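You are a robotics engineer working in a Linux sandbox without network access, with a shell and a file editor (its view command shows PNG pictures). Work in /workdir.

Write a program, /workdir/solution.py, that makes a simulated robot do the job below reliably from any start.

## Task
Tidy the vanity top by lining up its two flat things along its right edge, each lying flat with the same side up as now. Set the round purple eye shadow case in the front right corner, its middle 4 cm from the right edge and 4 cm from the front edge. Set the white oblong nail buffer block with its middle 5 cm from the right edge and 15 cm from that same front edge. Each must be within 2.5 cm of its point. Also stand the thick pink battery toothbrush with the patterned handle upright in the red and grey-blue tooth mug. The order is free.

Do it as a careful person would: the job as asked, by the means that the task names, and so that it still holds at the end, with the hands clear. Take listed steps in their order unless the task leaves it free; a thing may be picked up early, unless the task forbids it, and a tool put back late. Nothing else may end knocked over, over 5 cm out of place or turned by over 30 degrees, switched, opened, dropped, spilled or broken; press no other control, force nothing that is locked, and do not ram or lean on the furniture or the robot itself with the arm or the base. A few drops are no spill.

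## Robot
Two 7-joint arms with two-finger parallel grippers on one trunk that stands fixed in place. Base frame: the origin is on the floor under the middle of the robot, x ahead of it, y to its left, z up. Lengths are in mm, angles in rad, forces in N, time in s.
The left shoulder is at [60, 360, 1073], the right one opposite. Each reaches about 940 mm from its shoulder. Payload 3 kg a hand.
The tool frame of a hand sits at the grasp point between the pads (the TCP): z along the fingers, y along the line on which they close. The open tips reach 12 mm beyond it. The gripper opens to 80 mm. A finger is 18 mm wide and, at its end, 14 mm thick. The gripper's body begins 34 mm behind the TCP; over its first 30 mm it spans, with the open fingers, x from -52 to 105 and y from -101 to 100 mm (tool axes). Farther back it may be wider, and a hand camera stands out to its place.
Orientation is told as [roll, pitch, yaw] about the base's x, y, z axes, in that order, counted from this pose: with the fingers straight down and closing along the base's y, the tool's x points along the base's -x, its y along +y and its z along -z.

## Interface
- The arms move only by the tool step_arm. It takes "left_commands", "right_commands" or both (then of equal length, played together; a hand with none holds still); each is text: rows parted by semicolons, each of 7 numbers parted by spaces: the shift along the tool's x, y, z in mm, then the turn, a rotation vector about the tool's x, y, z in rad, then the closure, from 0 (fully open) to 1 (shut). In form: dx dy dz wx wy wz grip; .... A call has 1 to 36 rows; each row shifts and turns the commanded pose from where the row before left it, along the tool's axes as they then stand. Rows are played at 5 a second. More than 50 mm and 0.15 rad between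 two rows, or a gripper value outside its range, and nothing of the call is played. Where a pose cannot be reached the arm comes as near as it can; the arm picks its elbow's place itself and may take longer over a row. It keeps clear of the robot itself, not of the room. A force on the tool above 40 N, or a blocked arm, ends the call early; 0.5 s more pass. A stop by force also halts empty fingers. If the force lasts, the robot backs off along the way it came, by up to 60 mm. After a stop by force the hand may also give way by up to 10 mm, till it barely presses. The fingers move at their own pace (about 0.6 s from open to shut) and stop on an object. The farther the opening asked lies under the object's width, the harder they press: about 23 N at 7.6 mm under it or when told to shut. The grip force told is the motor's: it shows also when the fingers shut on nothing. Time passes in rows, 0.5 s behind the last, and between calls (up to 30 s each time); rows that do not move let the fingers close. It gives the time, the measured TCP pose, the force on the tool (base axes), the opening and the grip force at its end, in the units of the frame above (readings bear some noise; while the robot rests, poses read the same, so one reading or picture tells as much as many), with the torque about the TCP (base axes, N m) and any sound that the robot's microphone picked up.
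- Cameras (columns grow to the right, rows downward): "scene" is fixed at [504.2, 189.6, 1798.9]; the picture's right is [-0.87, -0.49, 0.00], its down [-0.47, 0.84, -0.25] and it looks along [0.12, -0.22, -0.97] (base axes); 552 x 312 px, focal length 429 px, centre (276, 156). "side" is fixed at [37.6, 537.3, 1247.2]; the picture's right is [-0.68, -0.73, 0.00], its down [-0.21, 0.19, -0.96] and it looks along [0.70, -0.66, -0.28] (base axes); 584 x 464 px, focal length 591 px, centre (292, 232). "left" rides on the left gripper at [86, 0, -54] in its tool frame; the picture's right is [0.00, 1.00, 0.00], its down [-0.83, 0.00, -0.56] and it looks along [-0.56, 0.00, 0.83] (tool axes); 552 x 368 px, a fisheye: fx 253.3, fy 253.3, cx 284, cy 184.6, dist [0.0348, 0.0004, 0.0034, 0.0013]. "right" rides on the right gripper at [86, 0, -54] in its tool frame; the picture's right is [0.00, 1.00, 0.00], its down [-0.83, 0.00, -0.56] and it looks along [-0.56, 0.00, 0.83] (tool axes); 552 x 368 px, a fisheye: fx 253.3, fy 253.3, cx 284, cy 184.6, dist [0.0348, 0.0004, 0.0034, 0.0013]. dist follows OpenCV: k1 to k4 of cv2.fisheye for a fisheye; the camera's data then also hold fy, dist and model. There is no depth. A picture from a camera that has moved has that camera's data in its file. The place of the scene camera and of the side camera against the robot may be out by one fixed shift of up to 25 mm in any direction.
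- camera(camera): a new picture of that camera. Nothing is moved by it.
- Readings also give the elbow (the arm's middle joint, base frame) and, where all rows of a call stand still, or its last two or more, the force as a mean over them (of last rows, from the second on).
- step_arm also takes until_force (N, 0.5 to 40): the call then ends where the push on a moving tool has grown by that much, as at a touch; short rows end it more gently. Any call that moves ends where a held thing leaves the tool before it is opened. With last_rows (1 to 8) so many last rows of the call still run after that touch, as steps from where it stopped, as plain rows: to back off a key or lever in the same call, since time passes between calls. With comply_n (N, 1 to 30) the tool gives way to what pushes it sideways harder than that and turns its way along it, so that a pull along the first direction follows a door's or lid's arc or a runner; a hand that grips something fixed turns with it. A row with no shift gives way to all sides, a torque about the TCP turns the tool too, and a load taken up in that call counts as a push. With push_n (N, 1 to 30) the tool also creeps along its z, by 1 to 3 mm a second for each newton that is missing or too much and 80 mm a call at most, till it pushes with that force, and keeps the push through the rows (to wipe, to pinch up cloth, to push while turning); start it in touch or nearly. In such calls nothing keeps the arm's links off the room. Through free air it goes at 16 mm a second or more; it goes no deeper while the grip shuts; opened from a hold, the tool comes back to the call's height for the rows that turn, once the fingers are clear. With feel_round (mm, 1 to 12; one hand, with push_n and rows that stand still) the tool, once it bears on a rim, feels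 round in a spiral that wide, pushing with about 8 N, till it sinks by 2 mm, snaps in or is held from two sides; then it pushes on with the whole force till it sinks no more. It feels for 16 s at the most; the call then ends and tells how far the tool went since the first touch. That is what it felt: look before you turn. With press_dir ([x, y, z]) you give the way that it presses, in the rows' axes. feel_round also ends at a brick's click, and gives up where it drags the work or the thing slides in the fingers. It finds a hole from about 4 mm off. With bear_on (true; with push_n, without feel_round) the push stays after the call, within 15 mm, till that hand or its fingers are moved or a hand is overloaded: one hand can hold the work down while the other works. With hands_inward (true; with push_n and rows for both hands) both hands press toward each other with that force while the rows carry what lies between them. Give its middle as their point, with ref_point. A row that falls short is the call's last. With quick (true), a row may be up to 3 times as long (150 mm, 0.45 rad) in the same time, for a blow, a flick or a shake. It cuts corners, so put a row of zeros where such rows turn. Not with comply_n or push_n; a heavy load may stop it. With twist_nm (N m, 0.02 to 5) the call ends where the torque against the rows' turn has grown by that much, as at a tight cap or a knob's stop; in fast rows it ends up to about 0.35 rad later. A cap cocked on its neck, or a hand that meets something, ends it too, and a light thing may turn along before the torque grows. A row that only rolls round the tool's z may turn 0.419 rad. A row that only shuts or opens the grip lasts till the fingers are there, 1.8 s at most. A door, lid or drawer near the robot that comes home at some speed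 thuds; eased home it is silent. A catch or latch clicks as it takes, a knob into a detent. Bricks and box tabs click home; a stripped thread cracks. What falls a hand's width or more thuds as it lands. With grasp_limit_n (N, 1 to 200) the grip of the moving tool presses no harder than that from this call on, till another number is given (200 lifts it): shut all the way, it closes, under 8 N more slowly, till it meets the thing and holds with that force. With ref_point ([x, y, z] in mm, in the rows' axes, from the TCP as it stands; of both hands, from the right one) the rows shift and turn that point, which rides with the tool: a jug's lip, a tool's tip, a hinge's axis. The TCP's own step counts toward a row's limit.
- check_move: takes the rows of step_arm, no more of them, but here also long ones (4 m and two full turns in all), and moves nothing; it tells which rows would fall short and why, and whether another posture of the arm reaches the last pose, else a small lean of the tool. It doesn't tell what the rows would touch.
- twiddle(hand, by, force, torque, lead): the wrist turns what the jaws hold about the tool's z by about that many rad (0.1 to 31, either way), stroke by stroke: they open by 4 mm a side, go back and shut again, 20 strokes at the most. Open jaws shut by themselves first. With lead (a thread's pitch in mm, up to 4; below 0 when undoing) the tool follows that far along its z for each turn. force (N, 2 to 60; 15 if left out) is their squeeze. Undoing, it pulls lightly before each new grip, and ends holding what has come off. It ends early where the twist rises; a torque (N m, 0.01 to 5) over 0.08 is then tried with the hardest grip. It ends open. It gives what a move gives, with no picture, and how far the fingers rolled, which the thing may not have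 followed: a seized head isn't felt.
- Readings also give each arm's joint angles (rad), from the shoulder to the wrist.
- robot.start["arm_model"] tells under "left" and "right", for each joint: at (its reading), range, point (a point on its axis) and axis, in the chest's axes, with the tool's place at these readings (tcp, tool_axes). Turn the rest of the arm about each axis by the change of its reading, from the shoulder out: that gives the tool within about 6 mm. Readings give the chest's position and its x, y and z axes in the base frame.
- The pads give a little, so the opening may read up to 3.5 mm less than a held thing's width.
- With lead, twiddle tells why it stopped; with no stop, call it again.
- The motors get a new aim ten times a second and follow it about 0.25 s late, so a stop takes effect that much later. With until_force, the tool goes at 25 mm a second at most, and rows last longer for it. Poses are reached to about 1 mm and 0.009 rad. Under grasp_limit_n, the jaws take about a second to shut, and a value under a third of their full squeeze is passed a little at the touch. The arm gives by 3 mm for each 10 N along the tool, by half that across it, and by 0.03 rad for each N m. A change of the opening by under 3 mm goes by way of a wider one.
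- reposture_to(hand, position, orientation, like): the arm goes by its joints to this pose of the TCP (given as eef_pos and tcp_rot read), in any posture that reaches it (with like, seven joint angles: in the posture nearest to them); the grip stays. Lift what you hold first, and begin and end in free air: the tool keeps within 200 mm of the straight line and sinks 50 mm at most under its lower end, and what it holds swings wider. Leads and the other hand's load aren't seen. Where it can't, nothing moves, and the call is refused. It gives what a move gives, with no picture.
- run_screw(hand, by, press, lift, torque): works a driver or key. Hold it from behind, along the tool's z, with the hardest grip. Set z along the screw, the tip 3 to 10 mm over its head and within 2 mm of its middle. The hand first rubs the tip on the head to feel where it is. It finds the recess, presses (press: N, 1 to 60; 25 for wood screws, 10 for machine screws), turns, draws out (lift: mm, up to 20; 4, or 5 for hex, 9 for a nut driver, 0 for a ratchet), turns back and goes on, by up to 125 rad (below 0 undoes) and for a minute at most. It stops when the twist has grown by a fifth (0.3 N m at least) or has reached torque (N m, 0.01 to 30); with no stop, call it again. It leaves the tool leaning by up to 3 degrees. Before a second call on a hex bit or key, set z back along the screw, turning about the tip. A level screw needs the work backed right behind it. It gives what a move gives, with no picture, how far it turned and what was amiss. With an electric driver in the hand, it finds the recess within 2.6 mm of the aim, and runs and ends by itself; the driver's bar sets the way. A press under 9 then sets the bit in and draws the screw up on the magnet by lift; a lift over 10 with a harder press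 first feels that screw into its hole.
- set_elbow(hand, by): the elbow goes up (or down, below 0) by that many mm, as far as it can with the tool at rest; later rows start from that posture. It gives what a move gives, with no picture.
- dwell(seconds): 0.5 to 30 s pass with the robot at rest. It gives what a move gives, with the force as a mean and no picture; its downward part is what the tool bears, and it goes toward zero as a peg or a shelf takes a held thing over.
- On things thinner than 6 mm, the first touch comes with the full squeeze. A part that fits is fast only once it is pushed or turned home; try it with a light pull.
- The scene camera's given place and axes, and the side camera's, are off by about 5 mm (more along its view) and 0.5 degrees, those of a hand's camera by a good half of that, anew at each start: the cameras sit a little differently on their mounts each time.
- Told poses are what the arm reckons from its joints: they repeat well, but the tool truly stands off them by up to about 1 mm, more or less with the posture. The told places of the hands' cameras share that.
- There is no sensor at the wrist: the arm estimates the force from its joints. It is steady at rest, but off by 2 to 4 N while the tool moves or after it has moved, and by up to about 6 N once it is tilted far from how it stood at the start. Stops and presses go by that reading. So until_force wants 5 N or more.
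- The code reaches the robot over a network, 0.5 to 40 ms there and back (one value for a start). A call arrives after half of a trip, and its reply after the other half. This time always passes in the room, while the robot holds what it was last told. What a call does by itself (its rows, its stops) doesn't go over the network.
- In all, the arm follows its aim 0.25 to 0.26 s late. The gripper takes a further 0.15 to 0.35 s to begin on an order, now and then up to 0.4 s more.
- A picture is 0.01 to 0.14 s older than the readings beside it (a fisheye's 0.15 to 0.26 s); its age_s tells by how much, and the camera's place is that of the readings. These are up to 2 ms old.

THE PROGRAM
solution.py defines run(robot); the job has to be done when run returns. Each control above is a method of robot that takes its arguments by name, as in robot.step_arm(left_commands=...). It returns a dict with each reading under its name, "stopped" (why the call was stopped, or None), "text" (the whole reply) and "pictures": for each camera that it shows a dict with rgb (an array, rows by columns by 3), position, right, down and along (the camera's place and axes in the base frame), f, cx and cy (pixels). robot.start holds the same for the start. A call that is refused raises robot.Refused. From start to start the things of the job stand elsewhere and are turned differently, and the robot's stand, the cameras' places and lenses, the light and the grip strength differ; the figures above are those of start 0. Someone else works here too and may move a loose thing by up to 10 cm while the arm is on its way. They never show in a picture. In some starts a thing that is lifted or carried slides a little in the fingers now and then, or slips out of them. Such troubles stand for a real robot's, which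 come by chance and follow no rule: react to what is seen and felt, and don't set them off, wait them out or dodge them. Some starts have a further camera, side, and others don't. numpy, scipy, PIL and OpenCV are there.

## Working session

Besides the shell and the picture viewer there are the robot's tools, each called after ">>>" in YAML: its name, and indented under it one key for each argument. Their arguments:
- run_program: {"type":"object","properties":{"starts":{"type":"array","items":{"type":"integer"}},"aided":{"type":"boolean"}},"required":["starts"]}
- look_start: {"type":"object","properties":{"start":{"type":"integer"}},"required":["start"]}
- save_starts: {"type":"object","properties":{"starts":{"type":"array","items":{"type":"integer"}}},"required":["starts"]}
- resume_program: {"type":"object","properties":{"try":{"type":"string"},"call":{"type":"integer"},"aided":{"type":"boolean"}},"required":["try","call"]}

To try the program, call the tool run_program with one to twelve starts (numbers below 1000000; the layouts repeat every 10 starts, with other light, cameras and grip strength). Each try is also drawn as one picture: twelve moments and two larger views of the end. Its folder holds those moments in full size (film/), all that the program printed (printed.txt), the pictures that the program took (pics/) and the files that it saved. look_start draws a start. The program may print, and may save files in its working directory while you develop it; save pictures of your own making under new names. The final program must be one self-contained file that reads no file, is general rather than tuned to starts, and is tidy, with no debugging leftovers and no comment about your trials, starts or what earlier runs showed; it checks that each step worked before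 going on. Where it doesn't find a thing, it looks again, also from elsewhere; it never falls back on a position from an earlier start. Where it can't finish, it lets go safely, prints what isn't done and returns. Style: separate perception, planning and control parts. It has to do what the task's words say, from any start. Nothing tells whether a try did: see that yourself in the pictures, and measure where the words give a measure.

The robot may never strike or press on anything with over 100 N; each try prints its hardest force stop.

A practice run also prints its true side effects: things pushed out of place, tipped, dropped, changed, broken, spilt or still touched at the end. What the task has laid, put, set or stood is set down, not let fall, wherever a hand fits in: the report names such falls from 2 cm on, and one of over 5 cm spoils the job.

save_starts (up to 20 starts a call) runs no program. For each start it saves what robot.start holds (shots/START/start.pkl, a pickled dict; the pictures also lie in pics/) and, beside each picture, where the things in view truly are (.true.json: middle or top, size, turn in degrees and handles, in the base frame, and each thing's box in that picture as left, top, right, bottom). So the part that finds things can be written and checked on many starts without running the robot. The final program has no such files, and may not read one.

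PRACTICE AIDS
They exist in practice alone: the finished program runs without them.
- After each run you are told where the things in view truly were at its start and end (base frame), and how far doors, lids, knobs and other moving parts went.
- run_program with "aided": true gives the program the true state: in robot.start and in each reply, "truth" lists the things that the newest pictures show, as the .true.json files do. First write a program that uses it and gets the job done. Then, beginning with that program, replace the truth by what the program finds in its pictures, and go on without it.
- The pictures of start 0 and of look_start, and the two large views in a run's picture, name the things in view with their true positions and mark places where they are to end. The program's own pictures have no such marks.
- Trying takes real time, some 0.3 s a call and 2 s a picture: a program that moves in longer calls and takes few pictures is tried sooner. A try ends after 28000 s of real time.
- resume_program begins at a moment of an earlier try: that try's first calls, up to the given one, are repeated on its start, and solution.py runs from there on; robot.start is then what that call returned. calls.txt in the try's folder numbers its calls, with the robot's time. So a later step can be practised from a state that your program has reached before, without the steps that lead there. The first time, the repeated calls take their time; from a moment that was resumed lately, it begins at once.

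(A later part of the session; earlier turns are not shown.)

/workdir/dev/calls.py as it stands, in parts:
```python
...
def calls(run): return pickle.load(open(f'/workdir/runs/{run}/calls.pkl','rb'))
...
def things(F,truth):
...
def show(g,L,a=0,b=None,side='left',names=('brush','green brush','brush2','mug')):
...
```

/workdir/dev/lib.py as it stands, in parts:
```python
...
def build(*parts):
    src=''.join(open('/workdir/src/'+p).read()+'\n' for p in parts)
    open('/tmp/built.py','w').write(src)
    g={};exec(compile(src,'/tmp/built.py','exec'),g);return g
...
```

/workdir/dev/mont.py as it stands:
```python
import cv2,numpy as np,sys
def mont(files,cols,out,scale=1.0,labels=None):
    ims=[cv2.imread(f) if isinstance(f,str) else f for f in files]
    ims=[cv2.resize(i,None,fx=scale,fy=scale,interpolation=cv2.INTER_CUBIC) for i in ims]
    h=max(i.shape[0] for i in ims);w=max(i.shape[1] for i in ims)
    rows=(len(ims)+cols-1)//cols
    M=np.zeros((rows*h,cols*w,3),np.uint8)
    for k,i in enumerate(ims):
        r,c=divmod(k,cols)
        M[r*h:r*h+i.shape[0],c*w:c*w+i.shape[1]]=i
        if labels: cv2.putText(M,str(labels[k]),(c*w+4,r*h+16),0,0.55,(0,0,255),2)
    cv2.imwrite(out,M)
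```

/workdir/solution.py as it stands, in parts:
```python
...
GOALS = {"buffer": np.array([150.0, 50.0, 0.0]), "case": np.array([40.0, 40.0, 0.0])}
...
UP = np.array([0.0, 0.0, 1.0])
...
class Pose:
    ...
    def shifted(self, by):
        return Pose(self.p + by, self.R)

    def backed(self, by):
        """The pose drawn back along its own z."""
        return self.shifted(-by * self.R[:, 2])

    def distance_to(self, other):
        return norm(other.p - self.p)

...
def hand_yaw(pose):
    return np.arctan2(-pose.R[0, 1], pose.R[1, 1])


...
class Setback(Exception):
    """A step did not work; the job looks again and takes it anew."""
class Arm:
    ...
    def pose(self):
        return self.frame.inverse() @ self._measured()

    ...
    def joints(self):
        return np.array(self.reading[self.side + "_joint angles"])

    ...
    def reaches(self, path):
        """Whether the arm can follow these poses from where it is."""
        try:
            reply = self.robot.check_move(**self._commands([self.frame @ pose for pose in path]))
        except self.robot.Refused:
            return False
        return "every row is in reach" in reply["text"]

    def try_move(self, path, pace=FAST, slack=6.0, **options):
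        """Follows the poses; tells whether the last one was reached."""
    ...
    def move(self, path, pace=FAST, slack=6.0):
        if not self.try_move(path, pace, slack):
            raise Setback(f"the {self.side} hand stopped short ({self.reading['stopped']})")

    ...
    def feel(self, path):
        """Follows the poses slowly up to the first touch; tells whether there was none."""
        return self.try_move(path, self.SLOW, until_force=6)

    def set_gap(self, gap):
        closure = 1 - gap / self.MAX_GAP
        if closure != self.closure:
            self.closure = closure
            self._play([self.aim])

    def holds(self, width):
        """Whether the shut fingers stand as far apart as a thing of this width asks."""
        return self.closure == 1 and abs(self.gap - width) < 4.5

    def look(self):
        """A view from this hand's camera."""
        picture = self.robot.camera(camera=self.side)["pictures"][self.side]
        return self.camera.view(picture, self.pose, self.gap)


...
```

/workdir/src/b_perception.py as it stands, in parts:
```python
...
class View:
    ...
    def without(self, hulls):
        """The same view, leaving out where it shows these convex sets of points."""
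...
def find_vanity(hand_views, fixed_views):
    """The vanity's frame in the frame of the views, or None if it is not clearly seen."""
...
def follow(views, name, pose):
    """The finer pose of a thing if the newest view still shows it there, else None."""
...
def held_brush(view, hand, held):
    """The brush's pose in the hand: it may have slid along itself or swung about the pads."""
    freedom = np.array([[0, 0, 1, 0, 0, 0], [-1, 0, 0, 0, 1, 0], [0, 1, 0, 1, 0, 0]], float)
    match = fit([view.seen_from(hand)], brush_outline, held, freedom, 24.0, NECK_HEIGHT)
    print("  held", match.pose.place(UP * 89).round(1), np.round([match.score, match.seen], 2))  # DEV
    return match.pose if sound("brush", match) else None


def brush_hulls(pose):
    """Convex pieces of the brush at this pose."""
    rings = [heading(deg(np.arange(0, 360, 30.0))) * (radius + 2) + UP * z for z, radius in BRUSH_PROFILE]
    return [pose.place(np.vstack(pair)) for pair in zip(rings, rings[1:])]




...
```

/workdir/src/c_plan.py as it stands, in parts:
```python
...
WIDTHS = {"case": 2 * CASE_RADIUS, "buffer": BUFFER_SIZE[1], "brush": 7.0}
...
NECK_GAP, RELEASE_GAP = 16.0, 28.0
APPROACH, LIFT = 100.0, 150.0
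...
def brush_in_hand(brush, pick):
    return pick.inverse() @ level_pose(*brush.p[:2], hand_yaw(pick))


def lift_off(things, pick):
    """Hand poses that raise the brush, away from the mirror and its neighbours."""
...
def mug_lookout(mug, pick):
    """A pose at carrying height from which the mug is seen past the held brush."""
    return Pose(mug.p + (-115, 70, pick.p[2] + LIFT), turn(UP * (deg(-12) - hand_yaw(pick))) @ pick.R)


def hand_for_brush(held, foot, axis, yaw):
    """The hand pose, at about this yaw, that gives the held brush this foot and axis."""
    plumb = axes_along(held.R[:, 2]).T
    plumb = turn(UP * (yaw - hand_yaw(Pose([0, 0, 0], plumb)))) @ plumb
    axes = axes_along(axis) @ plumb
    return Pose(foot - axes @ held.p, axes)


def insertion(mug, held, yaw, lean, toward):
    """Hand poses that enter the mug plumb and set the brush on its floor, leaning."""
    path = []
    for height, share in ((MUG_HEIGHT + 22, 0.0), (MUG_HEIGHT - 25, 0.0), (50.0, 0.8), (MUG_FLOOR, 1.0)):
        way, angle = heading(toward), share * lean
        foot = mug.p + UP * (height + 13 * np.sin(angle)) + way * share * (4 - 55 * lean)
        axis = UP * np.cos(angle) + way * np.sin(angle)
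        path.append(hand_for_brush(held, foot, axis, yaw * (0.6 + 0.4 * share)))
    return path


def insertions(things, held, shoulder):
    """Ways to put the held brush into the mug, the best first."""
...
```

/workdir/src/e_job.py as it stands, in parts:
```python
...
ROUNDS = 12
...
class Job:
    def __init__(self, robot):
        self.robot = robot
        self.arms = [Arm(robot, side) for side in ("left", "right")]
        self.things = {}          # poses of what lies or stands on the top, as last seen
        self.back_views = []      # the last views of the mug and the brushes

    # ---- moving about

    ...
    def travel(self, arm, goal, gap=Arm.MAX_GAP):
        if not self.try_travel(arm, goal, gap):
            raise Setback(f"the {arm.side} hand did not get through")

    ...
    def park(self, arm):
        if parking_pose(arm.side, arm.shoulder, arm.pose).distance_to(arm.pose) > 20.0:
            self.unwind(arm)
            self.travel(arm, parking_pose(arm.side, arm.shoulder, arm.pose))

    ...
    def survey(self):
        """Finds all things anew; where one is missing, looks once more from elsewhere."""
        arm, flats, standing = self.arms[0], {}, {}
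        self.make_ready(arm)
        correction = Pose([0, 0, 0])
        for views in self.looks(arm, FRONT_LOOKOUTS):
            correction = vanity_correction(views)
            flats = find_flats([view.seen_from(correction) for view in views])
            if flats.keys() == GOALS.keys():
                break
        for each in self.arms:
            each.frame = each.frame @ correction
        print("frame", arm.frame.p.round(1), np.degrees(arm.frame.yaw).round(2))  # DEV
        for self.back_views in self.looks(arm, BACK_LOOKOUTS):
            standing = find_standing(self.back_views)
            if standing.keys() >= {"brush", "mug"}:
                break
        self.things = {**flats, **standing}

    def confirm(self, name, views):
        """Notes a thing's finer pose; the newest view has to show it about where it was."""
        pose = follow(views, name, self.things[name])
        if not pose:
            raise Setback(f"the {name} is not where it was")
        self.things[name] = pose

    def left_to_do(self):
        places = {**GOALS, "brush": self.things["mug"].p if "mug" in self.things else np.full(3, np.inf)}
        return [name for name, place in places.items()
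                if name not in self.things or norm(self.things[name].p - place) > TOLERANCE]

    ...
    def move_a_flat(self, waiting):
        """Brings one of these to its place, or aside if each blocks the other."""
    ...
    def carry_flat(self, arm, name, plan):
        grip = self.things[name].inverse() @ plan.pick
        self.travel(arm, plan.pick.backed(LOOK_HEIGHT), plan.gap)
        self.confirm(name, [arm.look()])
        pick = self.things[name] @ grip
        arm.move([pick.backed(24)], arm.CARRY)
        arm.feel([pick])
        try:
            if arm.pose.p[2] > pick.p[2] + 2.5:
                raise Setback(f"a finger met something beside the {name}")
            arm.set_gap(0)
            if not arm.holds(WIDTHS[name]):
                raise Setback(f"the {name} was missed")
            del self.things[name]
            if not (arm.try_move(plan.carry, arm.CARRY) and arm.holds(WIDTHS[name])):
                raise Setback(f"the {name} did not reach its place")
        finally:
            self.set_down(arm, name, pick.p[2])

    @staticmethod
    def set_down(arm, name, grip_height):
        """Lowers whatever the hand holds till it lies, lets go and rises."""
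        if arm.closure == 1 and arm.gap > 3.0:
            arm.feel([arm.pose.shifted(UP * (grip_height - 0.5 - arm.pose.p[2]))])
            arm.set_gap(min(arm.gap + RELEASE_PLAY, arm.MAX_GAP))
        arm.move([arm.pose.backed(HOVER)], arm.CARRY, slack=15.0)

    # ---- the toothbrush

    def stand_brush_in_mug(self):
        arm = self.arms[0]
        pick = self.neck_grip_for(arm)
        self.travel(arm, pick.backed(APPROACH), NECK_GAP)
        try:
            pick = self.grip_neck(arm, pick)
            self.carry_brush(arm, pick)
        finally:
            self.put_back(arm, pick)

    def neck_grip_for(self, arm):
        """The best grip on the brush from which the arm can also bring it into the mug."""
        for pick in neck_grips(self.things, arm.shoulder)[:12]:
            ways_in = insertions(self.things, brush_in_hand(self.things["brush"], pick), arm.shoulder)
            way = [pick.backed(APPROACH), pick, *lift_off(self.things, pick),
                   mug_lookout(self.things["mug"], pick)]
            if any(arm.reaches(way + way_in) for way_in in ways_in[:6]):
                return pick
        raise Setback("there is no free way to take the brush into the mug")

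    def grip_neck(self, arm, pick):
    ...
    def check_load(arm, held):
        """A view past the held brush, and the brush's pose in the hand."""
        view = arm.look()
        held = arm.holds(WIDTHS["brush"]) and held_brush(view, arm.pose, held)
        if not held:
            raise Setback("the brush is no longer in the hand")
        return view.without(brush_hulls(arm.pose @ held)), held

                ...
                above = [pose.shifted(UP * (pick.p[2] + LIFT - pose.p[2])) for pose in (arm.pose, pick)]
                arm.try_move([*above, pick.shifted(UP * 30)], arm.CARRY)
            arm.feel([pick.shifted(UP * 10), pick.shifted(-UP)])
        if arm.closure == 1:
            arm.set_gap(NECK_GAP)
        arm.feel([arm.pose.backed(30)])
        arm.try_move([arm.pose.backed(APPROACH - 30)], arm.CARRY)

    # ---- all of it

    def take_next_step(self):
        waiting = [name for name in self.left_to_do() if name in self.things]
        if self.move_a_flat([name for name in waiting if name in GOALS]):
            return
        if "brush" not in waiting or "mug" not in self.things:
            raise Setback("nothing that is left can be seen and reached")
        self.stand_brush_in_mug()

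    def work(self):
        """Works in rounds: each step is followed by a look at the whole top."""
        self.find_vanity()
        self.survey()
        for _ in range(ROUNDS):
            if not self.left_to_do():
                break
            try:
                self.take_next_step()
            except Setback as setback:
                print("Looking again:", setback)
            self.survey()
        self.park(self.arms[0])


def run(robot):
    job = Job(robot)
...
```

```bash
cd /workdir; cat > /tmp/s.py <<'E'
import sys
sys.path.insert(0,'/workdir/dev')
from calls import *
g=build('a_head.py','b_perception.py')
for run in sys.argv[1:]:
    L=calls(run)
    idx=[i for i,c in enumerate(L) if 'grip_neck' in c[3] or 'put_back' in c[3] or 'carry_brush' in c[3]]
    print(run,idx[0],idx[-1])
    show(g,L,idx[0]-1,min(idx[-1],idx[0]+45)+6)
E
python3 /tmp/s.py 014_start10; for r in 014_start16 014_start17; do grep -n -A14 'follow brush' runs/$r/printed.txt | head -16; done
```

```text
014_start10 78 100
77 step_ take_next_step>travel>try_travel t=105 [252.2 284.3 210.8] yaw-12 gap15.9 F[ 0.2 -2.3 -1.3]  | brush[334 267  89] green brush[336 237  89] mug[317 188  63]
78 camer take_next_step>grip_neck>look | brush[334 267  89] green brush[336 237  89] mug[317 188  63]
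79 step_ take_next_step>grip_neck>move t=107 [306.5 274.2 170.7] yaw-12 gap15.9 F[ 1.5 -2.6 -1.6]  | brush[334 267  89] green brush[336 237  89] mug[317 188  63]
80 camer take_next_step>grip_neck>look | brush[334 267  89] green brush[336 237  89] mug[317 188  63]
81 step_ take_next_step>grip_neck>move t=108 [312.4 271.3 167. ] yaw-12 gap15.9 F[ 0.2 -2.8 -1.4]  | brush[334 267  89] green brush[336 237  89] mug[317 188  63]
82 step_ take_next_step>grip_neck>feel t=110 [331.2 267.8 153.1] yaw-12 gap15.9 F[-0.5 -3.2 -0.9]  | brush[334 267  89] green brush[336 237  89] mug[317 188  63]
83 step_ take_next_step>grip_neck>set_gap t=112 [331.2 267.8 153. ] yaw-12 gap5.7 F[-0.6 -3.3 -0.7]  | brush[334 267  89] green brush[336 237  89] mug[317 188  63]
84 step_ take_next_step>carry_brush>move t=114 [322.2 275.  166.9] yaw-12 gap5.7 F[ 1.6 -3.7 -3. ]  | brush[325 274 103] green brush[336 237  89] mug[317 188  63]
85 camer take_next_step>carry_brush>check_load>look | brush[325 274 103] green brush[336 237  89] mug[317 188  63]
86 step_ take_next_step>carry_brush>move t=118 [200.6 258.2 302.9] yaw-12 gap5.7 F[ 0.2 -2.8 -1.6]  | brush[202 257 236]t1 green brush[336 237  89] mug[317 188  63]
87 camer take_next_step>carry_brush>check_load>look | brush[202 257 236]t1 green brush[336 237  89] mug[317 188  63]
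89 step_ take_next_step>carry_brush>move t=124 [314.1 188.9 303.1] yaw-20 gap5.7 F[ 0.1 -3.1 -1.9]  | brush[313 189 237]t3 mug[317 188  63]
90 camer take_next_step>carry_brush>check_load>look | brush[313 189 237]t3 mug[317 188  63]
92 step_ take_next_step>carry_brush>feel t=133 [306.  205.  207.4] yaw-32 gap5.7 F[ 1.7 -2.9 -0.2]  | brush[309 197 141]t5 green brush[336 237  89] mug[317 188  63]
93 camer take_next_step>carry_brush>check_load>look | brush[309 197 141]t5 green brush[336 237  89] mug[317 188  63]
94 step_ take_next_step>carry_brush>feel t=137 [304.5 209.7 159.8] yaw-35 gap5.7 F[ 0.6 -2.7  2.9]  | brush[309 200  94]t7 green brush[336 237  89] mug[317 188  63]
95 camer take_next_step>carry_brush>check_load>look | brush[309 200  94]t7 green brush[336 237  89] mug[317 188  63]
96 step_ take_next_step>put_back t=143 [331.3 267.7 184.4] yaw-12 gap5.7 F[ 1.1 -4.1  4.3]  | brush[334 267 118] brush2[332 321  17]t88 mug[317 188  63]
97 step_ take_next_step>put_back>feel t=144 [331.5 267.7 184.3] yaw-12 gap5.7 F[ 0.1 -4.4 -0.6] stopped in row 3 (left hand): the force on the tool changed by as much as was asked; the commanded pose now lies on the row's line, as far along as the tool got | brush[334 267 118] brush2[333 321  17]t88 mug[317 188  63]
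98 step_ take_next_step>put_back>set_gap t=145 [331.2 267.5 183.5] yaw-12 gap15.7 F[ 0.5 -3.  -2. ]  | brush[323 265 117]t6 brush2[333 321  17]t88 mug[317 188  63]
99 step_ take_next_step>put_back>feel t=148 [307.1 273.3 201.8] yaw-12 gap15.7 F[ 1.3 -2.8 -1.3]  | brush[221 212  12]t91 brush2[333 321  17]t88 mug[318 185  63]
100 step_ take_next_step>put_back t=150 [250.9 285.3 243.5] yaw-12 gap15.7 F[ 0.1 -3.1 -2.9]  | brush[221 212  12]t91 brush2[333 321  17]t88 mug[318 185  63]
102 step_ survey>looks>try_travel t=152 [-61.5 130.1 199.5] yaw0 gap80.0 F[ 2.3 -1.6  0.6]  | brush[221 212  12]t91 mug[318 185  63]
103 camer survey>looks>look | brush[221 212  12]t91 mug[318 185  63]
105 step_ survey>looks>try_travel t=154 [ 38.5  40.3 168.8] yaw10 gap80.0 F[ 1.1 -0.1 -0.1]  | brush[221 212  12]t91 mug[318 185  63]
25:  follow brush [0.3 0. ] [0.87 1.  ]
26:  follow brush [1.7 0.2] [0.83 1.  ]
27-  held [48.7  0.3 44. ] [0.87 0.88]
28-  held [48.8  0.3 43.7] [0.83 0.88]
29-  follow mug [ 2.7 -1.9] [0.88 0.29]
30-  held [49.   0.2 43.4] [0.79 0.88]
31-  held [47.8  0.1 44.8] [0.81 0.88]
32-  follow mug [-2.2  0.5] [0.72 0.43]
33-down [ 0.6 -0.8 -0.9] [ 0.65  0.48 -0.25  1.78  2.16  0.2  -1.96]
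34-  held [58.   2.  51.8] [0.06 0.94]
35-Looking again: the brush is no longer in the hand
36-  find buffer [152.6  52.7] [0.77 0.99]
37-  find case [40.2 40.8] [0.84 0.94]
38-frame [ 424.3 -112.   830. ] 0.2
39-  find brush [-54. 318.] [0. 0.]
40-  find green brush [-54. 315.] [0. 0.]
25:  follow brush [-1.1  0.6] [0.88 1.  ]
26:  follow brush [0.8 0.6] [0.79 1.  ]
27-  held [49.5  0.3 42.5] [0.89 0.88]
28-  held [49.8  0.3 42.3] [0.79 0.88]
29-  follow mug [ 1.9 -0.9] [0.89 0.29]
30-  held [48.6  0.4 43.7] [0.8  0.88]
31-  held [48.5  0.1 43.7] [0.85 0.88]
32-  follow mug [-0.5  1.2] [0.7  0.45]
33-down [ 0.3  0.  -2.2] [ 1.01 -0.84 -1.76  2.52 -0.03 -0.28 -0.91]
34-  held [49.2  1.2 43.2] [0.07 0.88]
35-Looking again: the brush is no longer in the hand
36-  find buffer [151.3  49.2] [0.72 0.97]
37-  find case [38.8 38.7] [0.81 0.93]
38-frame [447.2 361.7 830. ] 45.04
39-  find brush [-33. 264.] [0. 0.]
40-  find green brush [-33. 318.] [0. 0.]
```

```bash
cd /workdir; cat src/b_perception.py
```

```text
# =============================================================================
# Perception
# =============================================================================

# Hue (degrees in the plane of log red/green and log blue/green), its spread, strength.
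COLOURS = {"purple": (57, 17, 0.40), "pink": (27, 13, 0.48), "red": (-2, 14, 0.36),
           "grey-blue": (132, 30, 0.11), "green": (-152, 30, 0.28)}


def camera_pose(picture):
    return Pose(picture["position"], np.array([picture[k] for k in ("right", "down", "along")]).T)


class View:
    """A picture, the pose of its camera, and the maps in which outlines are looked for."""

    def __init__(self, picture):
        self.pose = camera_pose(picture)
        self.focal = np.array([picture["f"], picture.get("fy", picture["f"])])
        self.centre = np.array([picture["cx"], picture["cy"]])
        self.fisheye = picture["dist"] if picture.get("model") == "fisheye" else None
        rgb = np.asarray(picture["rgb"], np.float32)
        self.log = np.log(cv2.GaussianBlur(rgb, (0, 0), 0.7) + 6.0)
        self.hidden = np.zeros(rgb.shape[:2], bool)
        if self.fisheye is not None:
            black = ndimage.binary_opening(rgb.max(-1) < 6, iterations=2)
            self.hidden = ndimage.binary_dilation(black, iterations=5)
        self._maps = {}

    def seen_from(self, frame):
        """The same view with its camera placed in another frame."""
        view = copy.copy(self)
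        view.pose = frame.inverse() @ self.pose
        return view

    def without(self, hulls):
        """The same view, leaving out where it shows these convex sets of points."""
        mask = np.zeros(self.hidden.shape, np.uint8)
        for points in hulls:
            cv2.fillConvexPoly(mask, cv2.convexHull(self.pixels(points).astype(np.int32)), 1)
        view = copy.copy(self)
        view.hidden, view._maps = self.hidden | ndimage.binary_dilation(mask, iterations=3), {}
        return view

    def pixels(self, points):
        q = self.pose.local(points)
        off_axis = np.hypot(q[..., 0], q[..., 1]) + 1e-9
        angle = np.minimum(np.arctan2(off_axis, q[..., 2]), 1.5)
        if self.fisheye is None:
            bent = np.tan(angle)
        else:
            bent = angle * np.polyval([*self.fisheye[::-1], 1.0], angle ** 2)
        return q[..., :2] * (bent / off_axis)[..., None] * self.focal + self.centre

    def _map(self, kind):
        light = self.log.mean(-1)
        if kind in ("light", "dark"):
            return light if kind == "light" else -light
        chroma = self.log[..., ::2] - self.log[..., 1:2]
        chroma = chroma - np.median(chroma[(light > np.log(50)) & ~self.hidden], axis=0)
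        hue, spread, strength = COLOURS[kind]
        off_hue = wrap(np.arctan2(chroma[..., 1], chroma[..., 0]) - deg(hue)) / deg(spread)
        return np.exp(-0.5 * off_hue ** 4) * np.minimum(norm(chroma) / strength, 1.0)

    def sample(self, kind, points):
        """Brightness, or a colour's share, at a table of points; NaN where they are hidden."""
        if kind not in self._maps:
            self._maps[kind] = np.where(self.hidden, np.nan, self._map(kind)).astype(np.float32)
        pixels = self.pixels(points).astype(np.float32)
        return cv2.remap(self._maps[kind], pixels, None, cv2.INTER_LINEAR, borderValue=np.nan)


# ---- outlines: where a thing's edges lie, and what is greater on their inner side

Edge = namedtuple("Edge", "kind points outward full")   # full: a contrast that counts in full


def line_edge(kind, start, end, outward, full, count=12):
    return Edge(kind, np.linspace(start, end, count), np.tile(outward, (count, 1)), full)


def flank_edges(kind, eye, heights, radii):
    """The two flanks of a round thing as seen from eye, in the thing's own frame."""
    slopes = np.gradient(radii, heights)
    reach = (radii + slopes * (eye[2] - heights)) / norm(eye[:2])
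    shown = np.abs(reach) < 0.95
    edges = []
    for side in (-1, 1) if shown.any() else ():
        radial = heading(np.arctan2(eye[1], eye[0]) + side * np.arccos(reach[shown]))
        points = radial * radii[shown, None] + np.outer(heights[shown], UP)
        edges.append(Edge(kind, points, unit(radial - np.outer(slopes[shown], UP)), 0.6))
    return edges


def end_edge(kind, eye, height, radius, facing, near_side=None):
    """The part of a round thing's end (facing 1: up, -1: down) that bounds it."""
    angles = deg(np.arange(0, 360, 10.0))
    radial = heading(angles)
    points = radial * radius + UP * height
    near = np.sum((eye - points) * radial, -1) > 0
    if near_side is None:
        near_side = (eye[2] - height) * facing < 0
    outward = unit(np.cross(heading(angles + np.pi / 2), eye - points))
    outward *= np.sign(np.sum(outward * (UP * facing if near_side else radial), -1))[:, None]
    keep = near == near_side
    return [Edge(kind, points[keep], outward[keep], 0.6)] if keep.any() else []


def case_outline(eye):
    return (end_edge("purple", eye, CASE_HEIGHT - 1.5, CASE_RADIUS, 1)
            + end_edge("purple", eye, 1.5, CASE_RADIUS, -1))


def buffer_top():
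    """The edges of the top face, which is a little brighter than the shade around it."""
    x, y, z = BUFFER_SIZE / (2, 2, 1)
    return [edge for side in (-1, 1) for edge in (
        line_edge("light", (3 - x, side * y, z), (x - 3, side * y, z), (0, side, 0), 0.04, 24),
        line_edge("light", (side * x, 3 - y, z), (side * x, y - 3, z), (side, 0, 0), 0.04, 8))]


def buffer_outline(eye):
    """White on white, the buffer shows best by the darker sides that face the eye."""
    edges = []
    for kind, points, outward, faint in buffer_top():
        if (eye - points[0]) @ outward[0] > 0.15 * norm(eye):
            edges += [Edge(kind, points, outward, 0.12), Edge(kind, points * (1, 1, 0), -outward, 0.12)]
        else:
            edges.append(Edge(kind, points[::2], outward[::2], faint))
    return edges


def mug_outline(eye):
    def flanks(kind, low, high, inset):
        heights = np.linspace(low, high, 12)
        return flank_edges(kind, eye, heights, mug_radius(heights) - inset)

    return (flanks("red", 8, 48, 0.8) + flanks("grey-blue", 82, 122, 0.0)
            + end_edge("red", eye, MUG_FLOOR, MUG_FOOT_RADIUS - 0.8, -1)
            + end_edge("grey-blue", eye, MUG_HEIGHT + 1, MUG_RIM_RADIUS, 1))


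def brush_outline(eye, colour="pink"):
    """The plain upper part, down to where the handle's pattern begins."""
    heights = np.r_[np.linspace(PATTERN_HEIGHT + 3, 118, 16), np.linspace(122, 160, 8)]
    return (flank_edges(colour, eye, heights, brush_radius(heights))
            + end_edge(colour, eye, PATTERN_HEIGHT, brush_radius(PATTERN_HEIGHT), -1, True))


def pad_outline(gap):
    """Edges of the two dark finger pads, in the tool's frame."""
    edges = []
    for side in (-1, 1):
        inner, outer = side * gap / 2, side * (gap / 2 + PAD_THICKNESS)
        edges += [line_edge("dark", (9, inner + side, PAD_TIP), (9, outer - side, PAD_TIP), UP, 0.4),
                  line_edge("dark", (9, outer, -6), (9, outer, PAD_TIP - 2), (0, side, 0), 0.4),
                  line_edge("dark", (-8, inner, -7), (-8, inner, 7), (0, -side, 0), 0.4)]
    return edges


def front_edge():
    """Points along the front of the vanity top, which bulges around the basin."""
    y, x = np.array(FRONT_EDGE, float).T
    y, x = np.r_[y, 2 * BASIN_MIDDLE[1] - y[-2::-1]], np.r_[x, x[-2::-1]]
    along = np.arange(10.0, y[-1], 8.0)
    return np.c_[PchipInterpolator(y, x)(along), along, np.zeros_like(along)]


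def vanity_outline(eye=None, left_limit=330.0):
    points = front_edge()
    outward = unit(np.cross(UP, np.gradient(points, axis=0)))
    keep = points[:, 1] < left_limit
    return [Edge("light", points[keep], outward[keep], 0.15),
            line_edge("light", (10, -1, 0), (250, -1, 0), (0, -1, 0), 0.15, 30)]


# ---- fitting outlines to pictures

Match = namedtuple("Match", "pose score seen")   # seen: the share of the outline that is in view
SHIFT, SLIDE, SLIDE_AND_TURN = np.eye(6)[:3], np.eye(6)[:2], np.eye(6)[[0, 1, 5]]


def edge_support(view, edge, places, axes, width):
    """For each pose, how well the view shows each point of the edge; NaN if it is hidden."""
    points = np.einsum("nij,mj->nmi", axes, edge.points) + places[:, None]
    outward = np.einsum("nij,mj->nmi", axes, edge.outward)
    pixel = norm(points - view.pose.p) / view.focal[0]
    offset = outward * np.maximum(1.7 * pixel, width)[..., None]
    contrast = view.sample(edge.kind, points - offset) - view.sample(edge.kind, points + offset)
    return np.tanh(contrast / edge.full)


def shown_mean(values):
    return np.nansum(values) / max(np.isfinite(values).sum(), 1)


def all_round(side_scores):
    """A joint score that is high only if every side of an outline is there."""
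    return np.prod(np.maximum(side_scores, 0) + 0.03, axis=0) ** (1 / len(side_scores))


def fit(views, outline, pose, freedom, span, lever=60.0):
    """Moves a pose by up to about span so that the outline meets the pictures' edges.

    Each row of freedom is one way to move, in the pose's own axes: a shift, and
    a turn that is measured at the distance lever."""
    reach = (-2, -1, 0, 1, 2) if len(freedom) < 4 else (-1, 0, 1)
    grid = np.array(sorted(itertools.product(reach, repeat=len(freedom)), key=norm)) @ freedom
    step = span / 4
    while step > 0.1:
        places = pose.place(grid[:, :3] * step)
        axes = pose.R @ turn(grid[:, 3:] * step / lever)
        support = np.hstack([edge_support(view, edge, places, axes, max(0.7 * step, 1.3)) for view in views
                             for edge in outline(pose.local(view.pose.p))])
        best = np.argmax(np.nansum(support, axis=1))
        pose = Pose(places[best], axes[best])
        step *= 0.5 if len(freedom) < 4 else 0.75
    return Match(pose, shown_mean(support[best]), np.isfinite(support[best]).mean())


def weight(match):
    return match.score * np.sqrt(match.seen)


# ---- the hands' cameras

def box_corners(low, high):
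    return np.array(list(itertools.product(*zip(low, high))), float)


def hand_hulls(gap):
    """Convex pieces of the hand that its own camera sees, in the tool's frame."""
    fingers = [(box_corners(part[:3], part[3:6]) + (0, gap / 2, 0)) * (1, side, 1)
               for part in FINGER_BOXES for side in (-1, 1)]
    return fingers + [box_corners((-21, y, -50), (21, y + 20, -34)) for y in range(-100, 100, 20)]


class HandCamera:
    """A hand's camera.  Its true seat follows from where it sees the open finger pads."""

    def __init__(self, picture, hand):
        self.told = self.seat = hand.inverse() @ camera_pose(picture)
        self.pad_matches = []

    def _calibrate(self, view, gap):
        starts = [Pose(self.told.R[:, 2] * by) for by in (-6, 0, 6)]
        self.pad_matches.append(max((fit([view], lambda eye: pad_outline(gap), start, SHIFT, 5.0)
                                     for start in starts), key=weight))
        bar = max(0.6, max(match.score for match in self.pad_matches) - 0.08)
        shifts = [match.pose.p for match in self.pad_matches if match.score >= bar]
        if shifts:
            self.seat = self.told.shifted(-np.median(shifts, axis=0))

    def view(self, picture, hand, gap):
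        """The picture as a view in the frame in which the hand's pose is given."""
        view = View(picture)
        if gap > 78.0 and len(self.pad_matches) < 6:
            view.pose = self.told
            self._calibrate(view, gap)
        view.pose = self.seat
        return view.without(hand_hulls(gap)).seen_from(hand.inverse())


# ---- searching the top

def level_grid(x_range, y_range, z, cell):
    x, y = np.meshgrid(np.arange(*x_range, cell), np.arange(*y_range, cell), indexing="ij")
    return np.stack([x, y, np.full_like(x, z)], -1)


def brightening(views, grid, full):
    """In which direction the views get sharply brighter at each point of a level grid."""
    field = np.zeros(grid.shape[:2] + (2,), np.float32)
    for view in views:
        light = view.sample("light", grid)
        slope = np.stack(np.gradient(cv2.GaussianBlur(light, (3, 3), 0.7)), -1)
        field += np.nan_to_num(slope / (norm(slope)[..., None] + full))
    return field / len(views)


def edge_response(field, cell, edge, yaw):
    """How well the field shows a level edge, bright inside, for each place of its origin."""
    axes = turn(UP * yaw)
    cells = np.rint(edge.points @ axes.T / cell).astype(int)[:, :2]
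    low, high = np.minimum(cells.min(0), 0), np.maximum(cells.max(0), 0)
    kernel = np.zeros((*(high - low + 1), 2), np.float32)
    np.add.at(kernel, tuple((cells - low).T), -(edge.outward @ axes.T)[:, :2] / len(cells))
    return sum(cv2.filter2D(field[..., k], -1, kernel[..., k], anchor=(-int(low[1]), -int(low[0])),
                            borderType=cv2.BORDER_CONSTANT) for k in (0, 1))


def level_candidates(grid, rate, yaws, count, apart):
    """The poses on a level grid that rate(yaw), a table of scores, likes best."""
    scores = [rate(yaw) for yaw in yaws]
    turned = np.argmax(scores, axis=0)
    return [Pose(grid[at], turn(UP * yaws[turned[at]])) for at in peaks(np.max(scores, axis=0), count, apart)]


def peaks(scores, count, apart):
    """The places of a table's highest local maxima."""
    tops = np.argwhere(scores == ndimage.maximum_filter(scores, 2 * apart + 1))
    return [tuple(at) for at in tops[np.argsort(-scores[tuple(tops.T)])[:count]]]


def find_vanity(hand_views, fixed_views):
    """The vanity's frame in the frame of the views, or None if it is not clearly seen."""
    cell, edges = 8.0, vanity_outline(left_limit=1010.0)
    grid = level_grid((0, 1200), (-900, 1100), TOP_HEIGHT, cell)
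    field = brightening(hand_views + fixed_views, grid, 0.04)

    def rate(yaw):
        return all_round([edge_response(field, cell, edge, yaw) for edge in edges])

    starts = level_candidates(grid, rate, deg(np.arange(-90, 90, 2.5)), 5, 7)
    matches = sorted((fit(hand_views, vanity_outline, start, SLIDE_AND_TURN, 20.0, 200.0)
                      for start in starts), key=weight, reverse=True)
    best = matches[0]
    rivals = [weight(match) for match in matches if match.pose.distance_to(best.pose) > 30.0]
    print("vanity", best.score, best.seen, weight(best), rivals)  # DEV
    return best.pose if best.score > 0.55 and weight(best) > 1.2 * max(rivals, default=0) else None


def vanity_correction(views):
    """The vanity's true frame within the frame that these close views are given in."""
    match = fit(views, vanity_outline, Pose([0, 0, 0]), SLIDE_AND_TURN, 16.0, 200.0)
    return match.pose if match.score > 0.5 else Pose([0, 0, 0])


# ---- the things

def on_free_top(points, margin):
    """Whether these points lie that far inside the top, off the basin and the holder."""
    front = np.interp(points[..., 1], *np.transpose(FRONT_EDGE))
    return ((np.minimum(points[..., 0] - front, points[..., 1]) > margin)
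            & (norm((points[..., :2] - BASIN_MIDDLE) / (BASIN_RADII + margin)) > 1)
            & (norm(points[..., :2] - HOLDER_MIDDLE) > HOLDER_RADIUS + margin))


def search_grid(cell):
    return level_grid((-60.0, MIRROR_X - 6), (0.0, 400.0), 0.0, cell)


def buffer_candidates(views):
    """Poses at which the buffer's top edges show; one counts twice if its foot shows too."""
    cell = 1.5
    grid = search_grid(cell)
    free = on_free_top(grid, 6.0)
    tops, feet = (brightening(views, grid + UP * z, 0.02) for z in (BUFFER_SIZE[2], 0.0))

    def rate(yaw):
        top, foot = (np.array([edge_response(field, cell, edge, yaw) for edge in buffer_top()])
                     for field in (tops, -feet))
        return free * np.sum(top + np.clip(foot, 0, np.maximum(top, 0)), axis=0)

    return level_candidates(grid, rate, deg(np.arange(0, 180, 4.0)), 6, 6)


def coloured(radius, *marks):
    """A search for a round thing by the colours that fill this radius at these heights."""
    def candidates(views):
        grid = search_grid(3.0)
        shares = [np.nan_to_num(view.sample(kind, grid + spoke + UP * z), nan=0.2) for view in views
                  for kind, z in marks for spoke in radius * heading(deg([0, 90, 180, 270]))]
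        scores = ndimage.gaussian_filter(all_round(shares), 1.5) * on_free_top(grid, 0.0)
        return [Pose(grid[at]) for at in peaks(scores, 3, 4)]

    return candidates


Looks = namedtuple("Looks", "outline freedom candidates least_score")
LOOKS = {
    "buffer": Looks(buffer_outline, SLIDE_AND_TURN, buffer_candidates, 0.5),
    "case": Looks(case_outline, SLIDE, coloured(22, ("purple", 12)), 0.4),
    "mug": Looks(mug_outline, SLIDE, coloured(24, ("red", 12), ("red", 25), ("grey-blue", 118)), 0.45),
    "brush": Looks(brush_outline, SLIDE, coloured(6, ("pink", 82), ("pink", 98)), 0.5),
    "green brush": Looks(lambda eye: brush_outline(eye, "green"), SLIDE,
                         coloured(6, ("green", 82), ("green", 98)), 0.5),
}


def refit(views, name, pose, span=10.0):
    return fit(views, LOOKS[name].outline, pose, LOOKS[name].freedom, span)


def sound(name, match):
    return match.score > LOOKS[name].least_score and match.seen > 0.2


def find(views, name):
    """The pose of a thing anywhere on the top, or None."""
    best = max((refit(views, name, start, 20.0) for start in LOOKS[name].candidates(views)), key=weight)
    print("  find", name, best.pose.p[:2].round(1), np.round([best.score, best.seen], 2))  # DEV
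    return best.pose if sound(name, best) else None


def follow(views, name, pose):
    """The finer pose of a thing if the newest view still shows it there, else None."""
    newest = refit(views[-1:], name, pose)
    print("  follow", name, (newest.pose.p - pose.p)[:2].round(1), np.round([newest.score, newest.seen], 2))  # DEV
    if not sound(name, newest) or newest.pose.distance_to(pose) > 9.0:
        return None
    return refit(views, name, newest.pose).pose if len(views) > 1 else newest.pose


def brush_in_mug(views, mug):
    """Whether at least two views show the pink neck rising from the mug at one place."""
    grid = level_grid((-30, 31), (-30, 31), 0.0, 1.5) + mug.p
    pink = [np.mean([np.nan_to_num(view.sample("pink", grid + UP * z)) for z in (134, 144, 154)], 0)
            for view in views]
    print("  in mug", np.sort(pink, axis=0)[-2].max().round(2))  # DEV
    return np.sort(pink, axis=0)[-2].max() > 0.4


def held_brush(view, hand, held):
    """The brush's pose in the hand: it may have slid along itself or swung about the pads."""
    freedom = np.array([[0, 0, 1, 0, 0, 0], [-1, 0, 0, 0, 1, 0], [0, 1, 0, 1, 0, 0]], float)
    match = fit([view.seen_from(hand)], brush_outline, held, freedom, 24.0, NECK_HEIGHT)
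    print("  held", match.pose.place(UP * 89).round(1), np.round([match.score, match.seen], 2))  # DEV
    return match.pose if sound("brush", match) else None


def brush_hulls(pose):
    """Convex pieces of the brush at this pose."""
    rings = [heading(deg(np.arange(0, 360, 30.0))) * (radius + 2) + UP * z for z, radius in BRUSH_PROFILE]
    return [pose.place(np.vstack(pair)) for pair in zip(rings, rings[1:])]




def find_flats(views):
    found = {name: find(views, name) for name in GOALS}
    return {name: pose for name, pose in found.items() if pose}


def find_standing(views):
    """The brushes and the mug; the pink brush has the mug's pose if it stands in it."""
    found = {name: find(views, name) for name in ("brush", "green brush")}
    hulls = [hull for pose in found.values() if pose for hull in brush_hulls(pose)]
    found["mug"] = find([view.without(hulls) for view in views], "mug")
    if found["mug"] and brush_in_mug(views, found["mug"]):
        found["brush"] = found["mug"]
    return {name: pose for name, pose in found.items() if pose}
```

```bash
cd /workdir; cat dev/logwrap.py; cat dev/build.sh; cat dev/lib.py; ls runs/014_start10; du -sh runs; df -h /workdir | tail -1
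```

```text
# ---------------- development only: logs every call
import pickle
_run = run
class _Logged:
    def __init__(s, robot):
        s.r = robot; s.start = robot.start; s.Refused = robot.Refused; s.log = [("start", {}, s.keep(robot.start), "")]
    def keep(s, d):
        d = dict(d)
        if d.get("pictures"): d["pictures"] = {k: dict(p, rgb=np.array(p["rgb"])) for k, p in d["pictures"].items()}
        return d
    def __getattr__(s, name):
        def call(**k):
            import traceback
            where = ">".join(f"{f.name}" for f in traceback.extract_stack()[:-1] if f.filename.endswith("solution.py") or f.filename=="<string>")
            r = getattr(s.r, name)(**k); s.log.append((name, k, s.keep(r), where)); return r
        return call
def run(robot):
    np.set_printoptions(legacy="1.25",precision=2,suppress=True); r = _Logged(robot)
    try: _run(r)
    finally: pickle.dump(r.log, open("calls.pkl", "wb"))
cd /workdir
if [ "$1" = final ]; then cat src/a_head.py src/b_perception.py src/c_plan.py src/d_control.py src/e_job.py | grep -v '# DEV$' > solution.py
else cat src/a_head.py src/b_perception.py src/c_plan.py src/d_control.py src/e_job.py dev/logwrap.py > solution.py; fi
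python -c "import solution"
import sys,pickle,glob,os
sys.path.insert(0,'/workdir/dev')
from mont import mont
def build(*parts):
    src=''.join(open('/workdir/src/'+p).read()+'\n' for p in parts)
    open('/tmp/built.py','w').write(src)
    g={};exec(compile(src,'/tmp/built.py','exec'),g);return g
def load(run): return pickle.load(open(f'/workdir/runs/{run}/log.pkl','rb'))
RUNS=['007_start0','008_start1','008_start2','008_start3','008_start4','007_start5','008_start6','007_start7','008_start8','008_start9']
def draw(g,l,v,edges_poses,scale=2):
    import cv2,numpy as np
    im=cv2.resize(l['pic']['rgb'][...,::-1].copy(),None,fx=scale,fy=scale,interpolation=cv2.INTER_CUBIC)
    for edges,pose in edges_poses:
        for e in edges:
            for u in v.pixels(pose.place(e.points)):
                cv2.circle(im,tuple(int(round(c)) for c in ((u+.5)*scale-.5)),1,(0,255,0),-1)
    return im
import numpy as np
def calibrated(g,run):
    """log entries with .view (vanity frame, calibrated, fingers hidden), .T true poses"""
    Pose=g['Pose'];L=load(run)
    cam=Pose([86,0,-54],np.array([[0,1,0],[-.8266,0,-.5628],[-.5628,0,.8266]]).T)
    for l in L:
        l['raw']=g['View'](l['pic']);l['hand']=l['raw'].pose@cam.inverse()
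    off={}
    for side in ('left','right'):
        c=[l for l in L if l['side']==side and l['tag'].startswith(('survey','back','hover','after'))]
        if not c: continue
        gap=max(l['gap'] for l in c);c=[l for l in c if l['gap']>gap-.5][:3]
        vs=[l['raw'].seen_from(l['hand']) for l in c]
        off[side]=max((g['fit'](vs,lambda e:g['pad_outline'](gap),Pose(cam.R[:,2]*d),np.eye(6)[:3],5) for d in(-6,0,6)),key=lambda m:m.score).pose.p
    for l in L:
        v=l['raw'];v.pose=v.pose.shifted(-l['hand'].R@off[l['side']])
        v.hide([l['hand'].place(h) for h in g['hand_hulls'](l['gap'])])
        F=Pose(*l['frame']);l['view']=v.seen_from(F);l['F']=F;l['T']={}
        for t in l['truth']:
            n={'nail buffer':'buffer','eye shadow case':'case','tooth mug':'mug','battery toothbrush':'brush'}.get(t['name'])
            if not n: continue
            c=F.local(t['centre'])
            if n=='brush' and np.linalg.norm(c-[336,237,89])<4: n='green brush'
            l['T'][n]=(c,np.radians(t['yaw'])-F.yaw,t.get('tilt'))
    return L
calls.pkl
calls.txt
film
film.png
pics
printed.txt
solution.py
1.1G	runs
/dev/vda        252G  2.7G   79G   4% /
```

```bash
cd /workdir; python3 - <<'E'
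import re
p='src/e_job.py'; s=open(p).read()
a=s.index("    @staticmethod\n    def check_load"); b=s.index("    # ---- all of it")
s=s[:a]+'''    def check_load(self, arm):
        """Notes how the brush hangs in the hand, and gives the view past it."""
        view = arm.look()
        held = arm.holds(WIDTHS["brush"]) and held_brush(view, arm.pose, self.held)
        if not held:
            raise Setback("the brush is no longer in the hand")
        self.held = held
        return view.without(brush_hulls(arm.pose @ held))

    def insertion_for(self, arm):
        for path in insertions(self.things, self.held, arm.shoulder)[:12]:
            if arm.reaches(path):
                return path
        raise Setback("there is no free way into the mug")

    def carry_brush(self, arm, pick):
        """Lifts the brush, sets it on the floor of the mug and lets go."""
        *off, high = lift_off(self.things, pick)
        arm.move(off, arm.SLOW)
        self.check_load(arm)
        arm.move([high, mug_lookout(self.things["mug"], pick)], arm.CARRY)
        self.confirm("mug", self.back_views + [self.check_load(arm)])
        arm.move(self.insertion_for(arm)[:1], arm.CARRY)
        self.check_load(arm)
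        *way_in, bottom = self.insertion_for(arm)
        if not arm.feel(way_in):
            raise Setback("the brush met something on its way into the mug")
        if not follow([self.check_load(arm)], "mug", self.things["mug"]):
            raise Setback("the mug is not around the brush")
        arm.feel([bottom, bottom.shifted(-4 * UP)])
        print("  down", (arm.pose.p - bottom.p).round(1), arm.joints.round(2))  # DEV
        if arm.pose.p[2] > bottom.p[2] + 15.0:
            raise Setback("the brush did not reach the mug's floor")
        arm.set_gap(RELEASE_GAP)

    def put_back(self, arm, pick):
        """Stands the brush where it was taken from if it is still held, and draws the hand back."""
        if arm.holds(WIDTHS["brush"]):
            high_way, low_way = way_back(self.things, pick, self.held, arm.pose)
            arm.try_move(high_way, arm.CARRY)
            arm.feel(low_way)
        if arm.closure == 1:
            arm.set_gap(NECK_GAP)
        arm.feel([arm.pose.backed(30)])
        arm.try_move([arm.pose.backed(APPROACH - 30)], arm.CARRY)

'''+s[b:]
s=s.replace('''        arm.set_gap(0)
        if not arm.holds(WIDTHS["brush"]):
            raise Setback("the brush's neck was missed")
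''','''        arm.set_gap(0)
        if not arm.holds(WIDTHS["brush"]):
            raise Setback("the brush's neck was missed")
        self.held = brush_in_hand(self.things["brush"], pick)
''')
s=s.replace('''        self.back_views = []      # the last views of the mug and the brushes
''','''        self.back_views = []      # the last views of the mug and the brushes
        self.held = None          # the brush's pose in the hand that holds it
''')
a=s.index("    def take_next_step"); b=s.index("def run(robot)")
s=s[:a]+'''    def take_next_step(self):
        """Deals with one thing; tells whether there was one that could be seen and reached."""
        waiting = [name for name in self.left_to_do() if name in self.things]
        if self.move_a_flat([name for name in waiting if name in GOALS]):
            return True
        return "brush" in waiting and "mug" in self.things and self.stand_brush_in_mug()

    def work(self):
        """Works in rounds: each step is followed by a look at the whole top."""
        self.find_vanity()
        self.survey()
        idle_rounds = 0
        for _ in range(ROUNDS):
            if not self.left_to_do() or idle_rounds == 2:
                break
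            try:
                idle_rounds = 0 if self.take_next_step() else idle_rounds + 1
            except Setback as setback:
                print("Looking again:", setback)
            self.survey()
        self.park(self.arms[0])


'''+s[b:]
s=s.replace('''        pick = self.neck_grip_for(arm)
        self.travel(arm, pick.backed(APPROACH), NECK_GAP)
''','''        pick = self.neck_grip_for(arm)
        if not pick:
            return False
        self.travel(arm, pick.backed(APPROACH), NECK_GAP)
''').replace('''        finally:
            self.put_back(arm, pick)
''','''        finally:
            self.put_back(arm, pick)
        return True
''').replace('''        raise Setback("there is no free way to take the brush into the mug")
''','''        return None
''').replace('''can also bring it into the mug."""''','''can also bring it into the mug, or None."""''')
s=s.replace('print("frame"','print("  frame"')
open(p,'w').write(s)
p='src/c_plan.py'; s=open(p).read()
s=s.replace('''def insertion(mug, held''','''def way_back(things, pick, held, pose):
    """Hand poses that stand the held brush where it was: the high way, then the way down."""
    stand = hand_for_brush(held, things["brush"].p, UP, hand_yaw(pick))
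    *off, high = lift_off(things, stand)
    down = [*off[::-1], stand.shifted(-3 * UP)]
    if pose.distance_to(pick) < 30.0:
        return [pose], down
    raised = pose.shifted(UP * (high.p[2] - pose.p[2]))
    detour = [raised, mug_lookout(things["mug"], stand)] if raised.distance_to(high) > 25.0 else []
    return [*detour, high, off[-1].shifted(10 * UP)], down


def insertion(mug, held''')
open(p,'w').write(s)
p='src/b_perception.py'; s=open(p).read()
s=s.replace('print("vanity"','print("  vanity"').replace("\n\n\n\n\ndef find_flats","\n\n\ndef find_flats")
open(p,'w').write(s)
p='dev/logwrap.py'; s=open(p).read()
s=s.replace("class _Logged:",'''import builtins
_notes=[]
def print(*a):
    line=" ".join(str(x) for x in a); _notes.append(line)
    if not line.startswith("  "): builtins.print(line)
class _Logged:''').replace('''    finally: pickle.dump(r.log, open("calls.pkl", "wb"))''','''    finally:
        pickle.dump(r.log, open("calls.pkl", "wb")); open("notes.txt","w").write("\\n".join(_notes)+"\\n")''').replace("def run(robot):\n","def run(robot):\n    _notes.clear()\n")
open(p,'w').write(s)
E
bash dev/build.sh; grep -n "def stand_brush_in_mug" -A16 solution.py
```

```text
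1225:    def stand_brush_in_mug(self):
1226-        arm = self.arms[0]
1227-        pick = self.neck_grip_for(arm)
1228-        if not pick:
1229-            return False
1230-        self.travel(arm, pick.backed(APPROACH), NECK_GAP)
1231-        try:
1232-            pick = self.grip_neck(arm, pick)
1233-            self.carry_brush(arm, pick)
1234-        finally:
1235-            self.put_back(arm, pick)
1236-        return True
1237-
1238-    def neck_grip_for(self, arm):
1239-        """The best grip on the brush from which the arm can also bring it into the mug, or None."""
1240-        for pick in neck_grips(self.things, arm.shoulder)[:12]:
1241-            ways_in = insertions(self.things, brush_in_hand(self.things["brush"], pick), arm.shoulder)
```

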